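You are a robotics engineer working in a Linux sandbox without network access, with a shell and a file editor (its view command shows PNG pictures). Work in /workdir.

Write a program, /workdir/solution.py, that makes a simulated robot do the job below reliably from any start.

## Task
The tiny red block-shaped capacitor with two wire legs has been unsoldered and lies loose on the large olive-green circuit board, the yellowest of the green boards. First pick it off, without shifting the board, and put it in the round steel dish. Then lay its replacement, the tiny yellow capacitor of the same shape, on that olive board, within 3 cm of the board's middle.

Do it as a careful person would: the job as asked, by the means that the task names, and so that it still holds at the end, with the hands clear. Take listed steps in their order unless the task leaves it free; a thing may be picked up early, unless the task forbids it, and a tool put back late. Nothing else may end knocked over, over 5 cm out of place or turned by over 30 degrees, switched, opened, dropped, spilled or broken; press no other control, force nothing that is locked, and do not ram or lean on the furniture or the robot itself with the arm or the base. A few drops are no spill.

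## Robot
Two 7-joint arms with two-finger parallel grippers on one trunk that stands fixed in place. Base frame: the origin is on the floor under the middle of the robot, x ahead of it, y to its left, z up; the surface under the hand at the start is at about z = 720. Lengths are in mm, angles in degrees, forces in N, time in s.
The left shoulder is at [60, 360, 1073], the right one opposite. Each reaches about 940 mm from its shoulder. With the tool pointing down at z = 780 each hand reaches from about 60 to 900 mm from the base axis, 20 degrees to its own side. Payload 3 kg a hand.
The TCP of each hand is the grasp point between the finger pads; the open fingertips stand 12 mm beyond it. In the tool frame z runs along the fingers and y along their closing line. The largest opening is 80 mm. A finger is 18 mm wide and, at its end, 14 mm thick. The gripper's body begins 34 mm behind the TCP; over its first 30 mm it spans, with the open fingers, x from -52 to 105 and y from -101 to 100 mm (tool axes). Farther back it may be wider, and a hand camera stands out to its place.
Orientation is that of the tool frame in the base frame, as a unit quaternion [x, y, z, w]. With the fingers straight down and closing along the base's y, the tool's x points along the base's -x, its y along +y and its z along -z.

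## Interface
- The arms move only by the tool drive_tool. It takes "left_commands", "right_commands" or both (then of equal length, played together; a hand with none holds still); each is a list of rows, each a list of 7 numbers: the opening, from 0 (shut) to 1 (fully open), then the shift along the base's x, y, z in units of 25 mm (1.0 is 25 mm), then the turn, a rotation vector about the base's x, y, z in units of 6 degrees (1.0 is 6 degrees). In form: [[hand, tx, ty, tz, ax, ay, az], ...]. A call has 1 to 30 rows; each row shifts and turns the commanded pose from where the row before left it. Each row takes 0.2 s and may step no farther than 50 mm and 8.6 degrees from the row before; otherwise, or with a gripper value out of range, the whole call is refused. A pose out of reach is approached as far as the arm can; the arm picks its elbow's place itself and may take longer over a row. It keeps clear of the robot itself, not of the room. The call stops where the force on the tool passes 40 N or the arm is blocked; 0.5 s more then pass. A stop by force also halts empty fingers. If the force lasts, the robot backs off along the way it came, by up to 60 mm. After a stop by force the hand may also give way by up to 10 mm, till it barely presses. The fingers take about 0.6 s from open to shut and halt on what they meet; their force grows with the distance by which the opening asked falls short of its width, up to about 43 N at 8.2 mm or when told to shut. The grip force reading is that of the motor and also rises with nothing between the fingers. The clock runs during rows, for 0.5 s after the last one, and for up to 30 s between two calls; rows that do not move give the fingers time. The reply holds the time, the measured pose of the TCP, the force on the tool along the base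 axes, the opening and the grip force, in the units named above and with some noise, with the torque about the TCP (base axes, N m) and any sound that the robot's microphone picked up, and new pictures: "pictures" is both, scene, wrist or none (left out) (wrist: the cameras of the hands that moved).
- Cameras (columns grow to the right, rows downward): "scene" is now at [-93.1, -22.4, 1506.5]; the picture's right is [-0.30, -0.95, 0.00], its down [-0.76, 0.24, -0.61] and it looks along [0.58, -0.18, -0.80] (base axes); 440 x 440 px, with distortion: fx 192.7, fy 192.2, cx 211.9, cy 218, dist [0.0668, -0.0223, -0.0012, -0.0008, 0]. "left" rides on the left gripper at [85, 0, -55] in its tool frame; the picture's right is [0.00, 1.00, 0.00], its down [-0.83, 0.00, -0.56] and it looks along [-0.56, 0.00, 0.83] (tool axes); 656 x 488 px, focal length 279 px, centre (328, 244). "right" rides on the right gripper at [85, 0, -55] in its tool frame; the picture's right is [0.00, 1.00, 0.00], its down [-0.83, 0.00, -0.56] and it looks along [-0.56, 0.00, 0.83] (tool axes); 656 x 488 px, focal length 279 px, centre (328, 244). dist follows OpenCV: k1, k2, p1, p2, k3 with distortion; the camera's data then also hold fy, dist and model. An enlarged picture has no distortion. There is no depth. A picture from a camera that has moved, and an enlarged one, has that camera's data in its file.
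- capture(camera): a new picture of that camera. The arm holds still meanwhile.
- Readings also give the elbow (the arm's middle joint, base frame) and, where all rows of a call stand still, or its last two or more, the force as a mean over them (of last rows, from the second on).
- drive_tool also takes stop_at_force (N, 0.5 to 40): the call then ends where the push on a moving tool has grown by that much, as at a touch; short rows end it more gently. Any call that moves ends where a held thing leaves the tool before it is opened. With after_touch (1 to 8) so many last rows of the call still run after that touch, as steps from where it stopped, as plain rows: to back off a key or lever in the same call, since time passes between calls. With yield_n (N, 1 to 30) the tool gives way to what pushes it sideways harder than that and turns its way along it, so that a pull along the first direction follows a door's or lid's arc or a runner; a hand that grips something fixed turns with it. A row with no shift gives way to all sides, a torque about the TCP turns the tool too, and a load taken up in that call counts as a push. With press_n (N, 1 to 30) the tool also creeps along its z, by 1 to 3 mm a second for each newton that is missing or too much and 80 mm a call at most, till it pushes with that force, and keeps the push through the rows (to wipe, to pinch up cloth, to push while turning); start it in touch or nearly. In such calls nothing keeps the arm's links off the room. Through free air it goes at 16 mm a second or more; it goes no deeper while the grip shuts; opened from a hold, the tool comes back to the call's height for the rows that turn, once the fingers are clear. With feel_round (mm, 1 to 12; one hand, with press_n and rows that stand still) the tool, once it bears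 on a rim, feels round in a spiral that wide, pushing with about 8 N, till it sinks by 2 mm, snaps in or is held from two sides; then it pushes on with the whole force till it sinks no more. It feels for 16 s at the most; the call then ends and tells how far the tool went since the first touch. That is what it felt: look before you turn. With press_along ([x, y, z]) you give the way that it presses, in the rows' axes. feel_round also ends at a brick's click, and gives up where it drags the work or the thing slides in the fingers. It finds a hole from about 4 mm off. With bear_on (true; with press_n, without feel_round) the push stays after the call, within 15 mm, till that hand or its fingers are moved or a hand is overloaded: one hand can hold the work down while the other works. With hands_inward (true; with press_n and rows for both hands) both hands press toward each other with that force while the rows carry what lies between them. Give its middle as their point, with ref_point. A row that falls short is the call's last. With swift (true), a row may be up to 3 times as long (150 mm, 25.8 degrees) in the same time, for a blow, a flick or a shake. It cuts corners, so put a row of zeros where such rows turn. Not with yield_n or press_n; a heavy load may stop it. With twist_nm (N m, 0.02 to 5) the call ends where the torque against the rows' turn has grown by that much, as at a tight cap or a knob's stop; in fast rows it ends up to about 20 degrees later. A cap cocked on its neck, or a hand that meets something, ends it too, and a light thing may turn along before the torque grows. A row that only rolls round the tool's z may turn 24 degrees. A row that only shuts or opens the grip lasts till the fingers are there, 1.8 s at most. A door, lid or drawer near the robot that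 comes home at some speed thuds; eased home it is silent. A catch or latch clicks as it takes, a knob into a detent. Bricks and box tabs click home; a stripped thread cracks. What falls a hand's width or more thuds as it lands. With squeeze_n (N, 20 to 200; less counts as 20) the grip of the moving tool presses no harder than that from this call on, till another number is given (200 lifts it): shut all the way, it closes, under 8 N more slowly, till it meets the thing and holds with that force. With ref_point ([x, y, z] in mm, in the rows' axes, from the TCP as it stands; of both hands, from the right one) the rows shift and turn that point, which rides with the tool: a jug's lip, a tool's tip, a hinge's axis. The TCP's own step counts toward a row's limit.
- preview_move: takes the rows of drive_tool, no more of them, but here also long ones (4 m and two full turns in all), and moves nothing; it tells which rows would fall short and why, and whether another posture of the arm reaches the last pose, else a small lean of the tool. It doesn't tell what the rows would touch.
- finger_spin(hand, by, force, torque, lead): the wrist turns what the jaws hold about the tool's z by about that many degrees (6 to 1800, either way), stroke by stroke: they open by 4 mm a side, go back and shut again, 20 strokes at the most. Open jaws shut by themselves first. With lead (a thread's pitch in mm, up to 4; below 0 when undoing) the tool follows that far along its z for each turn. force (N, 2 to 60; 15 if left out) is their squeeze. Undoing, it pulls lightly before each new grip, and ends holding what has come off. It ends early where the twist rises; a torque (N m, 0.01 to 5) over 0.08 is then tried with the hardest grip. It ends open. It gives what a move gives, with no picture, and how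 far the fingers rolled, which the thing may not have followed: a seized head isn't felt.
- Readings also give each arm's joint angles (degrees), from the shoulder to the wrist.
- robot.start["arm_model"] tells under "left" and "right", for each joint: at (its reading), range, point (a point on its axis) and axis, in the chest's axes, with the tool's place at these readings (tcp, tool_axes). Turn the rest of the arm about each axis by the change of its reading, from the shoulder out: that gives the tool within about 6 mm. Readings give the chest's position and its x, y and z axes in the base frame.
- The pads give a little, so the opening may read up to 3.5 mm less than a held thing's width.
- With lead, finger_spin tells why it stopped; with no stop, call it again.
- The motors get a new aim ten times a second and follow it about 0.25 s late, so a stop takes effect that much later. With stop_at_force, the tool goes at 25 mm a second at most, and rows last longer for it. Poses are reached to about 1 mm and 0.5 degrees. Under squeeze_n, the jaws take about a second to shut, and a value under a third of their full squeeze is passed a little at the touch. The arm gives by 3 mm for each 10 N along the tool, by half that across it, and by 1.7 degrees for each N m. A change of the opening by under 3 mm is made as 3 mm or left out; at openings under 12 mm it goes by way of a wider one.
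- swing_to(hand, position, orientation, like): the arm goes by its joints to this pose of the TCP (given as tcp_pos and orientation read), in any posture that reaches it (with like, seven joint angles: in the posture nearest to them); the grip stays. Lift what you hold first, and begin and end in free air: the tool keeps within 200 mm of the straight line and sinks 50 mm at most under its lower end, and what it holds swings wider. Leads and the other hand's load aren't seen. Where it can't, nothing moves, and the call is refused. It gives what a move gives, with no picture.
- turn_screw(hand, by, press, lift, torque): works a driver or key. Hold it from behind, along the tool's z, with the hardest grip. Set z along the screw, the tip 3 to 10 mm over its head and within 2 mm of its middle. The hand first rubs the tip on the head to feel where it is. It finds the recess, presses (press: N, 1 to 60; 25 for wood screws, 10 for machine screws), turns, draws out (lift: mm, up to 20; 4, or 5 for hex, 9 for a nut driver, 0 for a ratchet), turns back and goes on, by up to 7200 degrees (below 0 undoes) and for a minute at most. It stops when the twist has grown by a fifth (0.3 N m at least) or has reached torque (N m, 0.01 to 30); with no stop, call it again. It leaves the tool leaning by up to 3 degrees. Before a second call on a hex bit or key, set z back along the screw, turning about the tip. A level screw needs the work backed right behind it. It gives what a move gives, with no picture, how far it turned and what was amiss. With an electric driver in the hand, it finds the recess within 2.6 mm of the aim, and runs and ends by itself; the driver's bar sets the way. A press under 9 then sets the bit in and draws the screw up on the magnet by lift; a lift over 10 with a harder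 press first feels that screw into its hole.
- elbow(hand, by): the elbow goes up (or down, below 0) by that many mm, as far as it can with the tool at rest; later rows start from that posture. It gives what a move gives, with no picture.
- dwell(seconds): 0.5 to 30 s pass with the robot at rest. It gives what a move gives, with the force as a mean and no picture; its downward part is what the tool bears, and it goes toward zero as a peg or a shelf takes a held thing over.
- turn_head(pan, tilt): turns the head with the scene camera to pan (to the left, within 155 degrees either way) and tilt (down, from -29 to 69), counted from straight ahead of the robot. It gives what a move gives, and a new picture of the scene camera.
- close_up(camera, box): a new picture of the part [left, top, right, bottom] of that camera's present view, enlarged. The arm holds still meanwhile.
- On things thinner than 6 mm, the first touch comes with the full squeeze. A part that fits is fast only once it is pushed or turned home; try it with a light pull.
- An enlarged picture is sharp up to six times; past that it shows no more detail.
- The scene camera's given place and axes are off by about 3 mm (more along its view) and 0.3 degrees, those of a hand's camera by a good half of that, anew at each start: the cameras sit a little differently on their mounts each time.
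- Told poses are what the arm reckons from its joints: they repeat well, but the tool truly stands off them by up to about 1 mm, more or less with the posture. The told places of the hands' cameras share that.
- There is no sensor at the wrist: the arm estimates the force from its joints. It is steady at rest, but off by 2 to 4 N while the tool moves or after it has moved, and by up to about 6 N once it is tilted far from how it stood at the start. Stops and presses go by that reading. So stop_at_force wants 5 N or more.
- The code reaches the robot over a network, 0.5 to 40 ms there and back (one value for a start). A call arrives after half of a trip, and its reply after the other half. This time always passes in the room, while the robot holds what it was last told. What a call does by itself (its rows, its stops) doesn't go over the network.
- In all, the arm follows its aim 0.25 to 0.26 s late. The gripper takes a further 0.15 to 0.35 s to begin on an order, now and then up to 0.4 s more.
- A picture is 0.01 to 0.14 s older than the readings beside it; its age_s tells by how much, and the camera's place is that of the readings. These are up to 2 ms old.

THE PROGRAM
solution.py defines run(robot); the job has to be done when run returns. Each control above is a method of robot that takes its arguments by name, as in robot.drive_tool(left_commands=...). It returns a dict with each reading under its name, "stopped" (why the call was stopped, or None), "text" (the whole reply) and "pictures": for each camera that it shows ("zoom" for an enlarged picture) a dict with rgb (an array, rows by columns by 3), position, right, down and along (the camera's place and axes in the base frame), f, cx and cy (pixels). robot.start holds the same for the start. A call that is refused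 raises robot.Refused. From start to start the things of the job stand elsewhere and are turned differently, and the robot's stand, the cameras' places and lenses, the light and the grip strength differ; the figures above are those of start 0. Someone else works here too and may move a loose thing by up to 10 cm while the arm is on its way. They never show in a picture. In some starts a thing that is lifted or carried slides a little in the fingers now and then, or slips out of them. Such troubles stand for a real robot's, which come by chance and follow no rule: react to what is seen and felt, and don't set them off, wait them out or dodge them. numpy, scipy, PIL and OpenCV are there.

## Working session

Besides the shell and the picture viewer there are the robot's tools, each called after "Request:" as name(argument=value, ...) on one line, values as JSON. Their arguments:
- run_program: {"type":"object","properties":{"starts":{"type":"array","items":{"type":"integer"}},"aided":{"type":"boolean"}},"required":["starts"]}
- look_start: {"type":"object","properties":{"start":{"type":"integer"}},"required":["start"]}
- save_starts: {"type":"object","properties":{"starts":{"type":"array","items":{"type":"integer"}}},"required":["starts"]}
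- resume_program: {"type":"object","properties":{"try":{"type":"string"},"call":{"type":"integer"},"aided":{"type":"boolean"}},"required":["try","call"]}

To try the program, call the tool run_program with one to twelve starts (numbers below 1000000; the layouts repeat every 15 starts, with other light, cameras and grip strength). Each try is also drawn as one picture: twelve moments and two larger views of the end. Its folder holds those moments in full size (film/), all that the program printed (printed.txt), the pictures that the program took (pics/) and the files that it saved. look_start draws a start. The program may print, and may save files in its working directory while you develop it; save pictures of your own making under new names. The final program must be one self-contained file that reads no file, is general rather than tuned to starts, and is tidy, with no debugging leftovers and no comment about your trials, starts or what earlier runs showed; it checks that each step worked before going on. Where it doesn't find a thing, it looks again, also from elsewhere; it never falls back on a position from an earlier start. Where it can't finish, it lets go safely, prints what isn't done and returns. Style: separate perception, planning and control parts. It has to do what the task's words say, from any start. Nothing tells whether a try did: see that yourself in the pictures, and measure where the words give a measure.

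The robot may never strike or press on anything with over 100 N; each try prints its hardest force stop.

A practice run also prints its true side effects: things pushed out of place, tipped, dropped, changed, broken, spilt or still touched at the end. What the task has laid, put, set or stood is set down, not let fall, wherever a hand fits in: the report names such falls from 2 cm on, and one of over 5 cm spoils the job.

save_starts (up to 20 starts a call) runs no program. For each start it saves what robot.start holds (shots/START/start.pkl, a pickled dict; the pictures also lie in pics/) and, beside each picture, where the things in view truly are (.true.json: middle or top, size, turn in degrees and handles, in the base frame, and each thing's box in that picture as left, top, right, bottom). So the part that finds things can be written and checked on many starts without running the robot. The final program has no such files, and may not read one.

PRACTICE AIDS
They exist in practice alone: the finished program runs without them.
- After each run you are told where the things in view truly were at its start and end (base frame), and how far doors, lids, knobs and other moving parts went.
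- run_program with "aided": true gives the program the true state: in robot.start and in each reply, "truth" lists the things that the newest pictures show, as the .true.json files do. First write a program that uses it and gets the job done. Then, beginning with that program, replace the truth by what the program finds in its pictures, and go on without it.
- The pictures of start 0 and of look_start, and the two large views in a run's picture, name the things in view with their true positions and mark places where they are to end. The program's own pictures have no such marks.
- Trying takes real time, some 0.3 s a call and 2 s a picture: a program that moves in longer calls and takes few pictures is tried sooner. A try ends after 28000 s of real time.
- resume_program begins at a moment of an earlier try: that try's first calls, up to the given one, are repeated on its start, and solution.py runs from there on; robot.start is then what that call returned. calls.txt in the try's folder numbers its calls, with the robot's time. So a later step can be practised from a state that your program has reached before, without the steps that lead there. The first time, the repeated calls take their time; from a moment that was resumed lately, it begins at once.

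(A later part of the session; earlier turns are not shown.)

View /workdir/my/scenes.png

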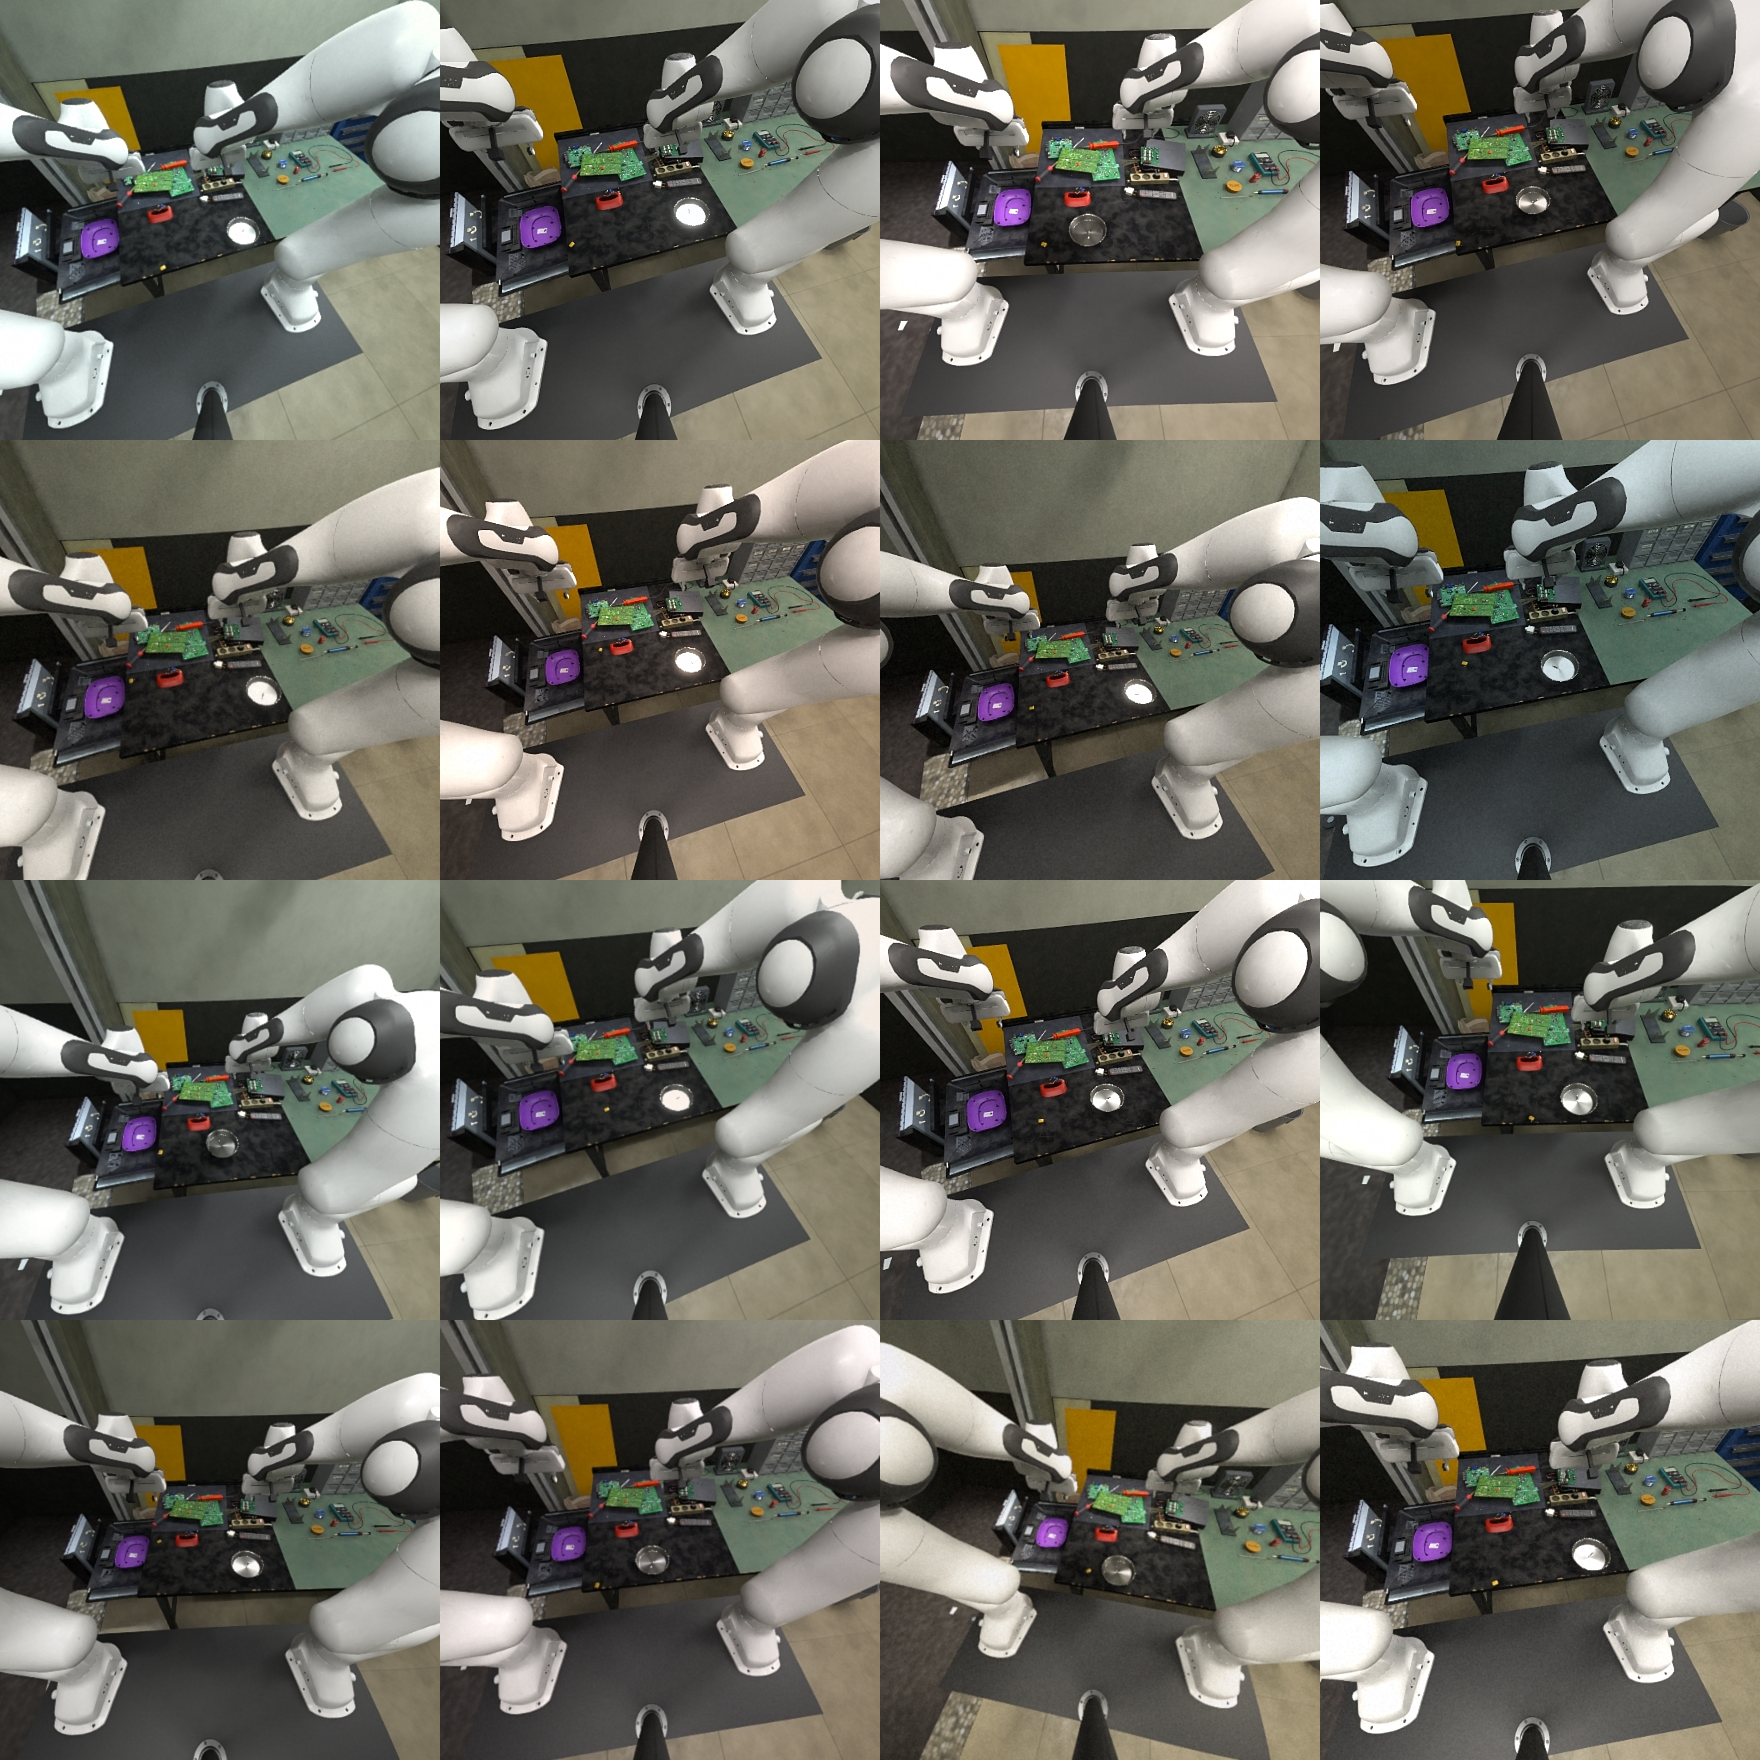

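```bash
cd /workdir; python3 -c "
import cv2,numpy as np
ims=[cv2.imread(f'shots/{s}/pics/000_left.png') for s in (0,2,4,5,6,7,11,12,14)]
cv2.imwrite('my/lefts.png',np.vstack([np.hstack(ims[i*3:i*3+3]) for i in range(3)]))
"
```

```text
(no output)
```

View /workdir/my/lefts.png

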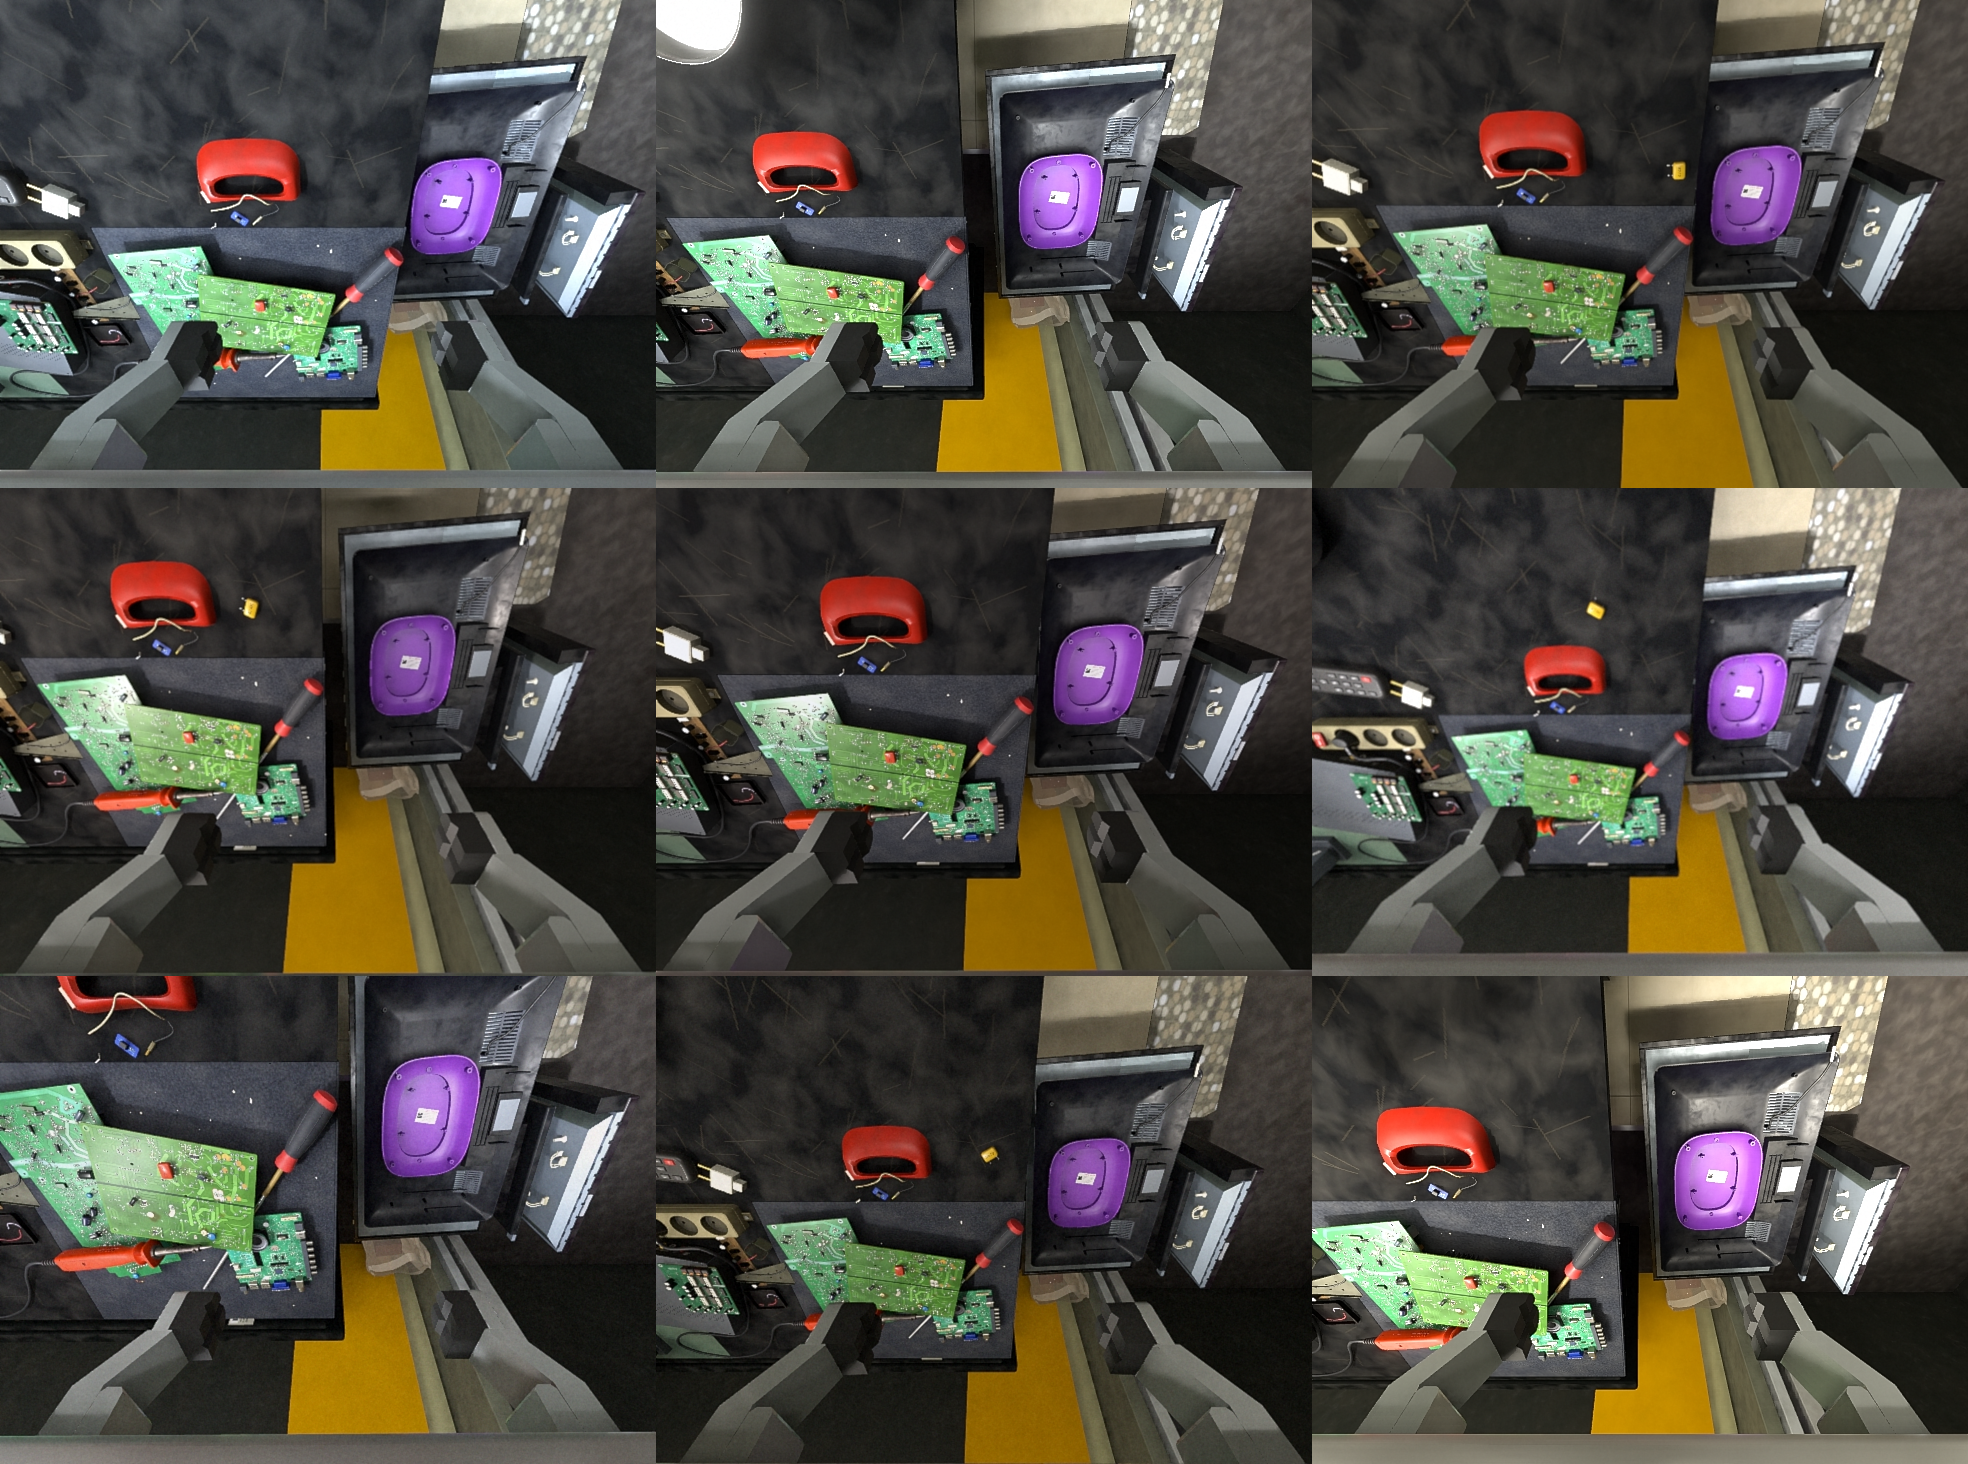

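```bash
cd /workdir; python3 -c "
import pickle,numpy as np
from scipy.spatial.transform import Rotation as R
np.set_printoptions(precision=3,suppress=True)
for s in range(20):
    d=pickle.load(open(f'shots/{s}/start.pkl','rb'))
    for h in ('left','right'):
        p=d['pictures'][h]; r=R.from_quat(d[h+'_orientation']).inv()
        print(s,h,r.apply(p['position']-np.array(d[h+'_tcp_pos'])),r.apply(p['along']),r.apply(p['right']),p['f'],p['cx'],p['cy'],p.get('dist'),p['rgb'].shape)
"
cat > solution.py <<'E'
import numpy as np, pickle
from scipy.spatial.transform import Rotation as R
def run(robot):
    st=dict(robot.start); pics=[]
    def rows(hand,p,rot,op):
        p0=np.array(st[hand+'_tcp_pos']); r0=R.from_quat(st[hand+'_orientation'])
        d=np.array(p)-p0; rv=(rot*r0.inv()).as_rotvec(degrees=True)
        n=int(max(1,np.ceil(np.linalg.norm(d)/35),np.ceil(np.linalg.norm(rv)/7)))
        return [[op,*(d/n/25),*(rv/n/6)] for _ in range(n)]
    def go(hand,p,rot,op=1):
        r=robot.drive_tool(**{hand+'_commands':rows(hand,p,rot,op)}); st.update(r); print(r['text'])
    def cap(c):
        r=robot.capture(camera=c); pics.append(r['pictures'][c]); print('cap',r.keys(), r['text']); return r['pictures'][c]
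    def proj(p,X):
        v=np.array(X)-p['position']; z=v@p['along']; return np.array([p['cx']+p['f']*(v@p['right'])/z,p['cy']+p['f']*(v@p['down'])/z])
    def zoom(c,p,X,h):
        u=proj(p,X); r=robot.close_up(camera=c,box=[int(u[0]-h),int(u[1]-h),int(u[0]+h),int(u[1]+h)]); z=r['pictures']['zoom']; pics.append(z); print({k:(v if k!='rgb' else v.shape) for k,v in z.items()}, r['text'])
    D=R.from_quat([0,1,0,0])
    for hand in ('left','right'):
        for p in ([853,-9,765],[853,91,765],[425,-387,745],[349,-349,745],[232,-5,730],[623,246,730],[336,1,745]):
            try:
                r=robot.preview_move(**{hand+'_commands':rows(hand,p,D,1)})
                print('PREVIEW',hand,p,r['text'],[k for k in r])
            except robot.Refused as e: print('ref',e)
    s=robot.start['pictures']['scene']
    zoom('scene',s,[420,-80,720],80)
    zoom('scene',s,[336,-308,740],36)
    zoom('scene',s,[286,79,724],36)
    go('left',[760,45,900],D)
    p=cap('left'); zoom('left',p,[803,41,755],150); zoom('left',p,[763,45,759],50)
    go('left',[763,45,800],D,0.45)
    p=cap('left'); zoom('left',p,[763,45,759],70)
    go('left',[763,45,900],D,1)
    go('left',[300,79,900],D,1)
    p=cap('left'); zoom('left',p,[286,79,724],50)
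    go('left',[286,79,780],D,0.0)
    p=cap('left'); zoom('left',p,[286,79,724],70)
    go('right',[300,-308,920],D,1)
    p=cap('right'); zoom('right',p,[336,-308,741],130)
    cap('scene')
    pickle.dump(pics,open('pics.pkl','wb'))
E
```

```text
0 left [ 85.    0.2 -55.8] [-0.561 -0.001  0.828] [-0.001  1.     0.   ] 278.6 328.0 244.0 None (488, 656, 3)
0 right [ 85.9  -1.1 -54.9] [-0.561 -0.001  0.828] [-0.001  1.    -0.   ] 278.6 328.0 244.0 None (488, 656, 3)
1 left [ 85.3   0.  -55.9] [-0.563 -0.     0.827] [0.    1.    0.001] 278.6 328.0 244.0 None (488, 656, 3)
1 right [ 85.9  -1.3 -54.9] [-0.562 -0.001  0.827] [-0.  1.  0.] 278.6 328.0 244.0 None (488, 656, 3)
2 left [ 85.501   0.158 -55.9  ] [-0.563 -0.002  0.826] [0.    1.    0.002] 278.6 328.0 244.0 None (488, 656, 3)
2 right [ 85.79   -1.2   -55.272] [-0.562 -0.001  0.827] [0.    1.    0.001] 278.6 328.0 244.0 None (488, 656, 3)
3 left [ 85.29    0.429 -55.771] [-0.562 -0.     0.827] [-0.001  1.    -0.   ] 278.6 328.0 244.0 None (488, 656, 3)
3 right [ 85.89   -1.3   -55.072] [-0.561  0.001  0.828] [-0.     1.    -0.001] 278.6 328.0 244.0 None (488, 656, 3)
4 left [ 85.001   0.33  -55.4  ] [-0.562 -0.002  0.827] [-0.001  1.     0.002] 278.6 328.0 244.0 None (488, 656, 3)
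4 right [ 85.994  -1.128 -54.472] [-0.562 -0.002  0.827] [-0.001  1.     0.001] 278.6 328.0 244.0 None (488, 656, 3)
5 left [ 85.    0.3 -55.7] [-0.563  0.     0.827] [-0.002  1.    -0.002] 278.6 328.0 244.0 None (488, 656, 3)
5 right [ 86.   -1.2 -54.8] [-0.562  0.     0.827] [-0.003  1.    -0.002] 278.6 328.0 244.0 None (488, 656, 3)
6 left [ 85.3   0.3 -55.7] [-0.562 -0.002  0.827] [-0.001  1.     0.001] 278.6 328.0 244.0 None (488, 656, 3)
6 right [ 85.9  -0.9 -54.9] [-0.562 -0.001  0.827] [-0.001  1.     0.001] 278.6 328.0 244.0 None (488, 656, 3)
7 left [ 85.3   0.2 -55.6] [-0.562 -0.001  0.827] [-0.001  1.     0.001] 278.6 328.0 244.0 None (488, 656, 3)
7 right [ 85.798  -1.272 -54.9  ] [-0.562 -0.     0.828] [0.    1.    0.001] 278.6 328.0 244.0 None (488, 656, 3)
8 left [ 85.2   0.4 -55.5] [-0.562  0.     0.827] [-0.     1.    -0.001] 278.6 328.0 244.0 None (488, 656, 3)
8 right [ 86.   -0.9 -54.9] [-0.562  0.     0.827] [0. 1. 0.] 278.6 328.0 244.0 None (488, 656, 3)
9 left [ 85.201   0.519 -55.501] [-0.564 -0.     0.826] [-0.001  1.    -0.001] 278.6 328.0 244.0 None (488, 656, 3)
9 right [ 85.807  -1.072 -54.628] [-0.565 -0.001  0.825] [-0.001  1.     0.   ] 278.6 328.0 244.0 None (488, 656, 3)
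10 left [ 85.1   0.  -55.8] [-0.564 -0.002  0.826] [-0.001  1.     0.002] 278.6 328.0 244.0 None (488, 656, 3)
10 right [ 85.8  -1.2 -55. ] [-0.563 -0.002  0.826] [-0.     1.     0.002] 278.6 328.0 244.0 None (488, 656, 3)
11 left [ 85.1   0.2 -55.6] [-0.563  0.     0.827] [0.001 1.    0.001] 278.6 328.0 244.0 None (488, 656, 3)
11 right [ 86.1  -1.1 -55.1] [-0.563  0.     0.826] [0.001 1.    0.001] 278.6 328.0 244.0 None (488, 656, 3)
12 left [ 85.1  -0.1 -55.7] [-0.564 -0.001  0.826] [-0.003  1.    -0.001] 278.6 328.0 244.0 None (488, 656, 3)
12 right [ 86.1  -0.8 -54.7] [-0.564  0.     0.826] [-0.002  1.    -0.002] 278.6 328.0 244.0 None (488, 656, 3)
13 left [ 85.    0.5 -55.6] [-0.561  0.     0.828] [ 0.  1. -0.] 278.6 328.0 244.0 None (488, 656, 3)
13 right [ 85.688  -1.071 -54.871] [-0.561  0.001  0.828] [ 0.001  1.    -0.001] 278.6 328.0 244.0 None (488, 656, 3)
14 left [ 84.9   -0.07 -55.5 ] [-0.563 -0.     0.827] [0.    1.    0.001] 278.6 328.0 244.0 None (488, 656, 3)
14 right [ 85.7  -1.1 -54.9] [-0.563 -0.002  0.827] [-0.001  1.     0.001] 278.6 328.0 244.0 None (488, 656, 3)
15 left [ 85.4   0.3 -55.5] [-0.562  0.     0.827] [0.001 1.    0.001] 278.6 328.0 244.0 None (488, 656, 3)
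15 right [ 86.21   -0.8   -54.928] [-0.562  0.     0.827] [0.002 1.    0.001] 278.6 328.0 244.0 None (488, 656, 3)
16 left [ 84.801   0.43  -55.8  ] [-0.562  0.001  0.827] [0.002 1.    0.001] 278.6 328.0 244.0 None (488, 656, 3)
16 right [ 85.789  -0.772 -54.772] [-0.562  0.     0.828] [0.001 1.    0.001] 278.6 328.0 244.0 None (488, 656, 3)
17 left [ 84.9   0.2 -55.5] [-0.562  0.     0.827] [0.001 1.    0.   ] 278.6 328.0 244.0 None (488, 656, 3)
17 right [ 85.8  -1.1 -55. ] [-0.562  0.     0.827] [0. 1. 0.] 278.6 328.0 244.0 None (488, 656, 3)
18 left [ 85.     0.03 -55.7 ] [-0.563  0.     0.827] [0.003 1.    0.001] 278.6 328.0 244.0 None (488, 656, 3)
18 right [ 86.098  -1.072 -54.7  ] [-0.563  0.001  0.826] [0.003 1.    0.001] 278.6 328.0 244.0 None (488, 656, 3)
19 left [ 84.903   0.191 -55.7  ] [-0.56   0.001  0.829] [ 0.     1.    -0.001] 278.6 328.0 244.0 None (488, 656, 3)
19 right [ 85.9  -1.1 -54.6] [-0.561 -0.001  0.828] [-0.002  1.    -0.001] 278.6 328.0 244.0 None (488, 656, 3)
```

Request:
run_program(starts=[0], aided=true)

```text
start 0: the program ran to its end; ended at 13 s after 35 calls; force stops 0; side effects: none; picture: runs/002_start0/film.png
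truly, at the start (base frame, mm): red film capacitor middle [763.0, 45.0, 759.0], turned -90.0 degrees; steel parts dish middle [336.0, -308.0, 741.0], turned -85.0 degrees; olive power supply board middle [803.0, 41.0, 738.0], turned -101.0 degrees; red handle housing middle [568.0, 47.0, 730.0], turned -89.0 degrees; cream wire offcut middle [608.0, 35.0, 733.0]; tiny blue sensor board middle [635.0, 24.0, 724.0], turned -40.0 degrees; blackened glass fuse middle [347.0, -317.0, 737.0], turned -55.0 degrees; cut-off white plug middle [606.0, -205.0, 727.0], turned -118.0 degrees; black remote control middle [578.0, -325.0, 729.0], turned -8.0 degrees; long screwdriver middle [851.0, 124.0, 730.0], turned -35.0 degrees; small grey capacitor middle [775.0, 85.0, 759.0], turned -121.0 degrees; slate capacitor middle [704.0, -47.0, 744.0], turned 132.0 degrees; black iron plug middle [684.0, -336.0, 743.0], turned -90.0 degrees; red strip switch middle [677.0, -378.0, 751.0], turned to -12.0 degrees (shut -12.0, open 12.0); small black capacitor middle [810.0, -19.0, 759.0], turned 134.0 degrees; small clear cup middle [738.0, -207.0, 730.0], turned -48.0 degrees
truly, at the end (base frame, mm): steel parts dish middle [336.0, -308.0, 741.0], turned -85.0 degrees; new yellow film capacitor middle [286.0, 79.0, 724.0], turned -165.0 degrees; olive power supply board middle [803.0, 41.0, 738.0], turned -101.0 degrees; blackened glass fuse middle [347.0, -317.0, 737.0], turned -55.0 degrees; red handle housing middle [568.0, 47.0, 730.0], turned -89.0 degrees; cream wire offcut middle [608.0, 35.0, 733.0]; black remote control middle [578.0, -325.0, 729.0], turned -8.0 degrees; tiny blue sensor board middle [635.0, 24.0, 724.0], turned -40.0 degrees; cut-off white plug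 middle [606.0, -205.0, 727.0], turned -118.0 degrees; black iron plug middle [684.0, -336.0, 743.0], turned -90.0 degrees; red strip switch middle [677.0, -378.0, 751.0], turned to -12.0 degrees (shut -12.0, open 12.0)
truly, parts that move: red strip switch turns from -12 (shut) to 12 (open) degrees: -12 at the start, -12 to -12 on the way, -12 at the end
.001, -0.002]
left_contact_force: [0.0, 0.8, -0.9]
left_moment: [-0.08, 0.03, 0.24]
left_width: 0.0
left_gripper_force: 32.0
left_joint angles: [38.9, 13.5, 8.2, 160.7, -16.1, 6.3, 62.9]
left_elbow: [172.0, 254.8, 1360.8]
right_tcp_pos: [465.5, -221.5, 1026.0]
right_orientation: [0.0, 1.0, 0.0, 0.0]
right_contact_force: [0.2, 1.4, 0.4]
right_moment: [-0.03, -0.04, 0.0]
right_width: 80.0
right_gripper_force: 0.0
right_joint angles: [10.6, -17.5, 8.0, 144.5, 3.0, 52.9, 16.5]
right_elbow: [41.2, -351.8, 1399.1]
left joints allow a turn about the tool's z of: [310.0, -120.0]
chest position: [-0.2, 0.2, 1072.8]
chest axes: [[1.0, 0.0, 0.0001], [0.0, 1.0, -0.0001], [-0.0001, 0.0001, 1.0]]
head pan, tilt: [-17.6, 52.7]
cap dict_keys(['stopped', 'text', 'taken', 'truth', 'pictures']) taken
{'position': array([200.6,  79.5, 837. ]), 'right': array([ 1.e-04,  1.e+00, -1.e-03]), 'down': array([8.293e-01, 4.000e-04, 5.590e-01]), 'along': array([ 0.559 , -0.0009, -0.8293]), 'f': 971.0, 'cx': 331.5, 'cy': 191.7, 'age_s': 0.026, 'rgb': (488, 656, 3)} 3.49 times; it has an f, cx and cy of its own
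time: 13.2
left_tcp_pos: [285.6, 79.1, 781.1]
left_orientation: [-0.001, 1.0, -0.001, -0.002]
left_contact_force: [-0.1, 0.5, 1.0]
left_moment: [0.03, -0.02, 0.14]
left_width: 0.0
left_gripper_force: 32.2
left_joint angles: [38.8, 13.5, 8.3, 160.8, -16.0, 6.2, 62.8]
left_elbow: [172.0, 254.8, 1360.8]
right_tcp_pos: [305.7, -306.3, 923.5]
right_orientation: [0.0, 1.0, 0.0, 0.002]
right_contact_force: [-0.3, 1.5, 1.7]
right_moment: [-0.09, -0.25, -0.01]
right_width: 80.0
right_gripper_force: 0.0
right_joint angles: [-43.4, -93.9, 75.0, 173.9, 75.6, 95.3, -37.5]
right_elbow: [-115.1, -83.9, 1073.1]
right hand out of reach, approached as far as the arm can: row 7 (row 7: joint 4 at its end (1 is at the shoulder); short by 6.0 mm and 0.0 degrees)
right joints allow a turn about the tool's z of: [20.0, -170.0]
chest position: [0.0, 0.0, 1072.8]
chest axes: [[1.0, 0.0, 0.0001], [0.0, 1.0, 0.0], [-0.0001, 0.0, 1.0]]
head pan, tilt: [-17.6, 52.7]
cap dict_keys(['stopped', 'text', 'taken', 'truth', 'pictures']) taken
{'position': array([ 219.6, -307.2,  978.1]), 'right': array([0.0014, 1.    , 0.0013]), 'down': array([ 0.8253, -0.002 ,  0.5646]), 'along': array([ 5.646e-01,  3.000e-04, -8.253e-01]), 'f': 522.8, 'cx': 329.9, 'cy': 321.0, 'age_s': 0.028, 'rgb': (488, 656, 3)} 1.88 times; it has an f, cx and cy of its own
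cap dict_keys(['stopped', 'text', 'taken', 'truth', 'pictures']) taken
```

```bash
cd /workdir; ls -R runs/002_start0 | head -70; grep -v -E "^(left|right)_|^chest|^head" runs/002_start0/printed.txt | cut -c1-600; cat runs/002_start0/calls.txt | cut -c1-150 | tail -25
```

```text
runs/002_start0:
calls.txt
film
film.png
pics
pics.pkl
printed.txt
solution.py

runs/002_start0/film:
00_0s.png
01_0s.png
02_5s.png
03_5s.png
04_5s.png
05_13s.png
06_13s.png
07_13s.png
08_13s.png
09_13s.png
10_13s.png
11_13s.png

runs/002_start0/pics:
000_left.json
000_left.png
000_right.json
000_right.png
000_scene.json
000_scene.png
015_zoom.json
015_zoom.png
016_zoom.json
016_zoom.png
017_zoom.json
017_zoom.png
019_left.json
019_left.png
020_zoom.json
020_zoom.png
021_zoom.json
021_zoom.png
023_left.json
023_left.png
024_zoom.json
024_zoom.png
028_left.json
028_left.png
029_zoom.json
029_zoom.png
031_left.json
031_left.png
032_zoom.json
032_zoom.png
035_right.json
035_right.png
036_zoom.json
036_zoom.png
037_scene.json
037_scene.png
PREVIEW left [853, -9, 765] left hand would fall short: row 11, 12, 13 (row 11: the arm is stretched; short by 19.0 mm and 0.0 degrees; no clear posture reaches the last pose from here) ['stopped', 'text', 'left hand would fall short', 'truth', 'pictures']
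PREVIEW left [853, 91, 765] left hand would fall short: row 11, 12 (row 11: the arm is stretched; short by 9.0 mm and 0.0 degrees; no clear posture reaches the last pose from here) ['stopped', 'text', 'left hand would fall short', 'truth', 'pictures']
PREVIEW left [425, -387, 745] left hand would fall short: row 8, 9, 10, 11, 12, 13, 14, 15, 16, 17, 18 (row 8: the arm would meet the other arm; short by 19.0 mm and 0.0 degrees; no clear posture reaches the last pose from here) ['stopped', 'text', 'left hand would fall short', 'truth', 'pictures']
PREVIEW left [349, -349, 745] left hand would fall short: row 8, 9, 10, 11, 12, 13, 14, 15, 16, 17 (row 8: the arm would meet the other arm; short by 20.0 mm and 0.0 degrees; another posture of the arm reaches the last pose) ['stopped', 'text', 'left hand would fall short', 'truth', 'pictures']
PREVIEW left [232, -5, 730] every row is in reach ['stopped', 'text', 'every row is in reach', 'truth', 'pictures']
PREVIEW left [623, 246, 730] every row is in reach ['stopped', 'text', 'every row is in reach', 'truth', 'pictures']
PREVIEW left [336, 1, 745] every row is in reach ['stopped', 'text', 'every row is in reach', 'truth', 'pictures']
PREVIEW right [853, -9, 765] right hand would fall short: row 13, 14, 15 (row 13: the arm is stretched; short by 5.0 mm and 0.0 degrees; no clear posture reaches the last pose from here) ['stopped', 'text', 'right hand would fall short', 'truth', 'pictures']
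PREVIEW right [853, 91, 765] right hand would fall short: row 14, 15, 16, 17 (row 14: the arm is stretched; short by 23.0 mm and 0.0 degrees; no clear posture reaches the last pose from here) ['stopped', 'text', 'right hand would fall short', 'truth', 'pictures']
PREVIEW right [425, -387, 745] every row is in reach ['stopped', 'text', 'every row is in reach', 'truth', 'pictures']
PREVIEW right [349, -349, 745] every row is in reach ['stopped', 'text', 'every row is in reach', 'truth', 'pictures']
PREVIEW right [232, -5, 730] every row is in reach ['stopped', 'text', 'every row is in reach', 'truth', 'pictures']
PREVIEW right [623, 246, 730] right hand would fall short: row 8, 9, 10, 11, 12, 13, 14, 15, 16, 17 (row 8: the arm would meet the other arm; short by 8.0 mm and 0.0 degrees; no clear posture reaches the last pose from here) ['stopped', 'text', 'right hand would fall short', 'truth', 'pictures']
PREVIEW right [336, 1, 745] every row is in reach ['stopped', 'text', 'every row is in reach', 'truth', 'pictures']
{'position': array([ -93.1,  -22.5, 1506.5]), 'right': array([-0.3017, -0.9534,  0.    ]), 'down': array([-0.7586,  0.2401, -0.6057]), 'along': array([ 0.5774, -0.1827, -0.7957]), 'f': 534.9, 'cx': 275.9, 'cy': 179.2, 'age_s': 0.037, 'rgb': (440, 440, 3)} 2.78 times; it has an f, cx and cy of its own
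{'position': array([ -93.1,  -22.5, 1506.5]), 'right': array([-0.3017, -0.9534,  0.    ]), 'down': array([-0.7586,  0.2401, -0.6057]), 'along': array([ 0.5774, -0.1828, -0.7957]), 'f': 1178.1, 'cx': 37.4, 'cy': 134.7, 'age_s': 0.033, 'rgb': (440, 440, 3)} 6.11 times; it has an f, cx and cy of its own
{'position': array([ -93.1,  -22.5, 1506.5]), 'right': array([-0.3017, -0.9534,  0.    ]), 'down': array([-0.7586,  0.2401, -0.6057]), 'along': array([ 0.5774, -0.1828, -0.7957]), 'f': 1187.6, 'cx': 523.5, 'cy': -79.7, 'age_s': 0.04, 'rgb': (440, 440, 3)} 6.16 times; it has an f, cx and cy of its own
time: 2.5
left joints allow a turn about the tool's z of: [250.0, -100.0]
cap dict_keys(['stopped', 'text', 'taken', 'truth', 'pictures']) taken
{'position': array([675.3,  44.5, 956.4]), 'right': array([0.0016, 1.    , 0.0011]), 'down': array([ 0.8287, -0.002 ,  0.5596]), 'along': array([ 0.5596, -0.    , -0.8287]), 'f': 453.1, 'cx': 336.1, 'cy': 257.0, 'age_s': 0.038, 'rgb': (488, 656, 3)} 1.63 times; it has an f, cx and cy of its own
{'position': array([675.3,  44.5, 956.2]), 'right': array([0.0017, 1.    , 0.0011]), 'down': array([ 0.8288, -0.002 ,  0.5595]), 'along': array([ 0.5595, -0.    , -0.8288]), 'f': 1359.3, 'cx': 328.0, 'cy': 488.0, 'age_s': 0.025, 'rgb': (488, 656, 3)} 4.88 times; it has an f, cx and cy of its own
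time: 3.8
left joints allow a turn about the tool's z of: [250.0, -100.0]
cap dict_keys(['stopped', 'text', 'taken', 'truth', 'pictures']) taken
{'position': array([678.1,  45.8, 856.1]), 'right': array([ 1.7e-03,  1.0e+00, -7.0e-04]), 'down': array([ 0.8257, -0.001 ,  0.5641]), 'along': array([ 0.5641, -0.0015, -0.8257]), 'f': 971.0, 'cx': 335.0, 'cy': 132.5, 'age_s': 0.027, 'rgb': (488, 656, 3)} 3.49 times; it has an f, cx and cy of its own
time: 5.5
left joints allow a turn about the tool's z of: [250.0, -100.0]
time: 8.8
left joints allow a turn about the tool's z of: [270.0, -80.0]
cap dict_keys(['stopped', 'text', 'taken', 'truth', 'pictures']) taken
{'position': array([214.2,  79.7, 955.4]), 'right': array([4.e-04, 1.e+00, 0.e+00]), 'down': array([ 8.260e-01, -4.000e-04,  5.638e-01]), 'along': array([ 5.638e-01, -2.000e-04, -8.260e-01]), 'f': 1359.3, 'cx': 332.9, 'cy': 663.7, 'age_s': 0.044, 'rgb': (488, 656, 3)} 4.88 times; it has an f, cx and cy of its own
time: 10.2
left joints allow a turn about the tool's z of: [310.0, -120.0]
cap dict_keys(['stopped', 'text', 'taken', 'truth', 'pictures']) taken
{'position': array([200.6,  79.5, 837. ]), 'right': array([ 1.e-04,  1.e+00, -1.e-03]), 'down': array([8.293e-01, 4.000e-04, 5.590e-01]), 'along': array([ 0.559 , -0.0009, -0.8293]), 'f': 971.0, 'cx': 331.5, 'cy': 191.7, 'age_s': 0.026, 'rgb': (488, 656, 3)} 3.49 times; it has an f, cx and cy of its own
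time: 13.2
right hand out of reach, approached as far as the arm can: row 7 (row 7: joint 4 at its end (1 is at the shoulder); short by 6.0 mm and 0.0 degrees)
right joints allow a turn about the tool's z of: [20.0, -170.0]
cap dict_keys(['stopped', 'text', 'taken', 'truth', 'pictures']) taken
{'position': array([ 219.6, -307.2,  978.1]), 'right': array([0.0014, 1.    , 0.0013]), 'down': array([ 0.8253, -0.002 ,  0.5646]), 'along': array([ 5.646e-01,  3.000e-04, -8.253e-01]), 'f': 522.8, 'cx': 329.9, 'cy': 321.0, 'age_s': 0.028, 'rgb': (488, 656, 3)} 1.88 times; it has an f, cx and cy of its own
cap dict_keys(['stopped', 'text', 'taken', 'truth', 'pictures']) taken
11 0.3 s preview_move
12 0.3 s preview_move
13 0.3 s preview_move
14 0.3 s preview_move
15 0.3 s close_up
16 0.4 s close_up
17 0.4 s close_up
18 2.5 s drive_tool
19 2.6 s capture
20 2.6 s close_up
21 2.6 s close_up
22 3.8 s drive_tool
23 3.8 s capture
24 3.8 s close_up
25 5.5 s drive_tool
26 8.8 s drive_tool
27 8.8 s capture
28 8.8 s close_up
29 10.2 s drive_tool
30 10.2 s capture
31 10.2 s close_up
32 13.2 s drive_tool
33 13.2 s capture
34 13.3 s close_up
35 13.3 s capture
```

View /workdir/runs/002_start0/film.png

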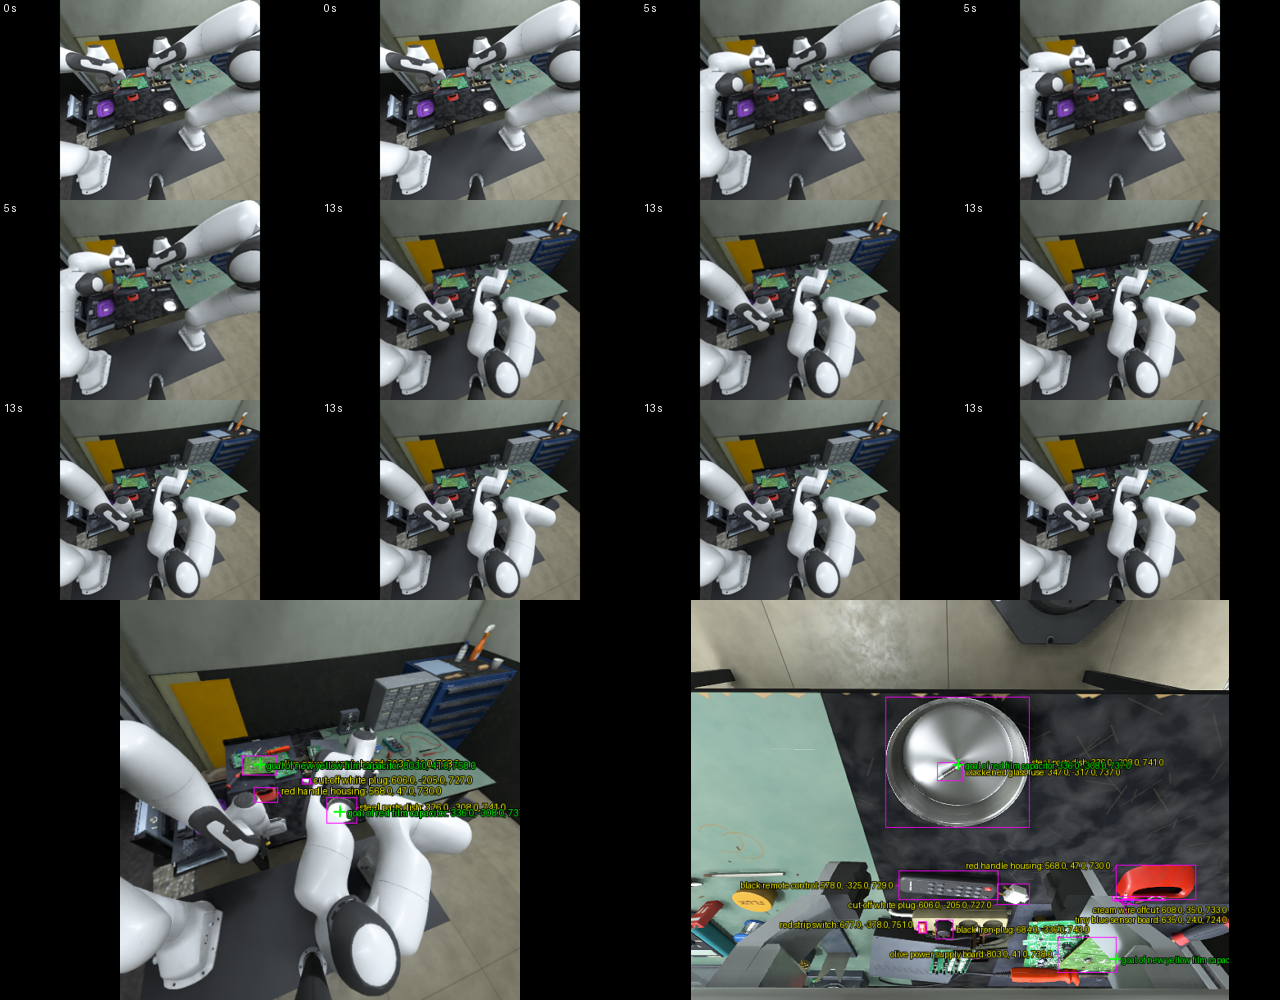

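```bash
cd /workdir; cat > mont.py <<'E'
import cv2,numpy as np,sys
def mont(files,out,cols=3,size=(656,488),label=True):
    ims=[]
    for f in files:
        i=cv2.imread(f) if isinstance(f,str) else f
        s=min(size[0]/i.shape[1],size[1]/i.shape[0])
        i=cv2.resize(i,(int(i.shape[1]*s),int(i.shape[0]*s)),interpolation=cv2.INTER_AREA)
        c=np.zeros((size[1],size[0],3),np.uint8); c[:i.shape[0],:i.shape[1]]=i
        if label and isinstance(f,str): cv2.putText(c,'/'.join(f.split('/')[-3::2]),(3,12),0,0.4,(0,255,255),1)
        ims.append(c)
    while len(ims)%cols: ims.append(np.zeros_like(ims[0]))
    cv2.imwrite(out,np.vstack([np.hstack(ims[i:i+cols]) for i in range(0,len(ims),cols)]))
if __name__=='__main__':
    w=int(sys.argv[3])
    mont(sys.argv[4:],sys.argv[1],int(sys.argv[2]),(w,w*488//656))
E
P=runs/002_start0/pics; python3 mont.py my/a.png 3 656 $P/015*g $P/016*g $P/019*g $P/020*g $P/021*g $P/023*g $P/024*g $P/029*g $P/031*g $P/032*g $P/035*g $P/036*g
```

```text
(no output)
```

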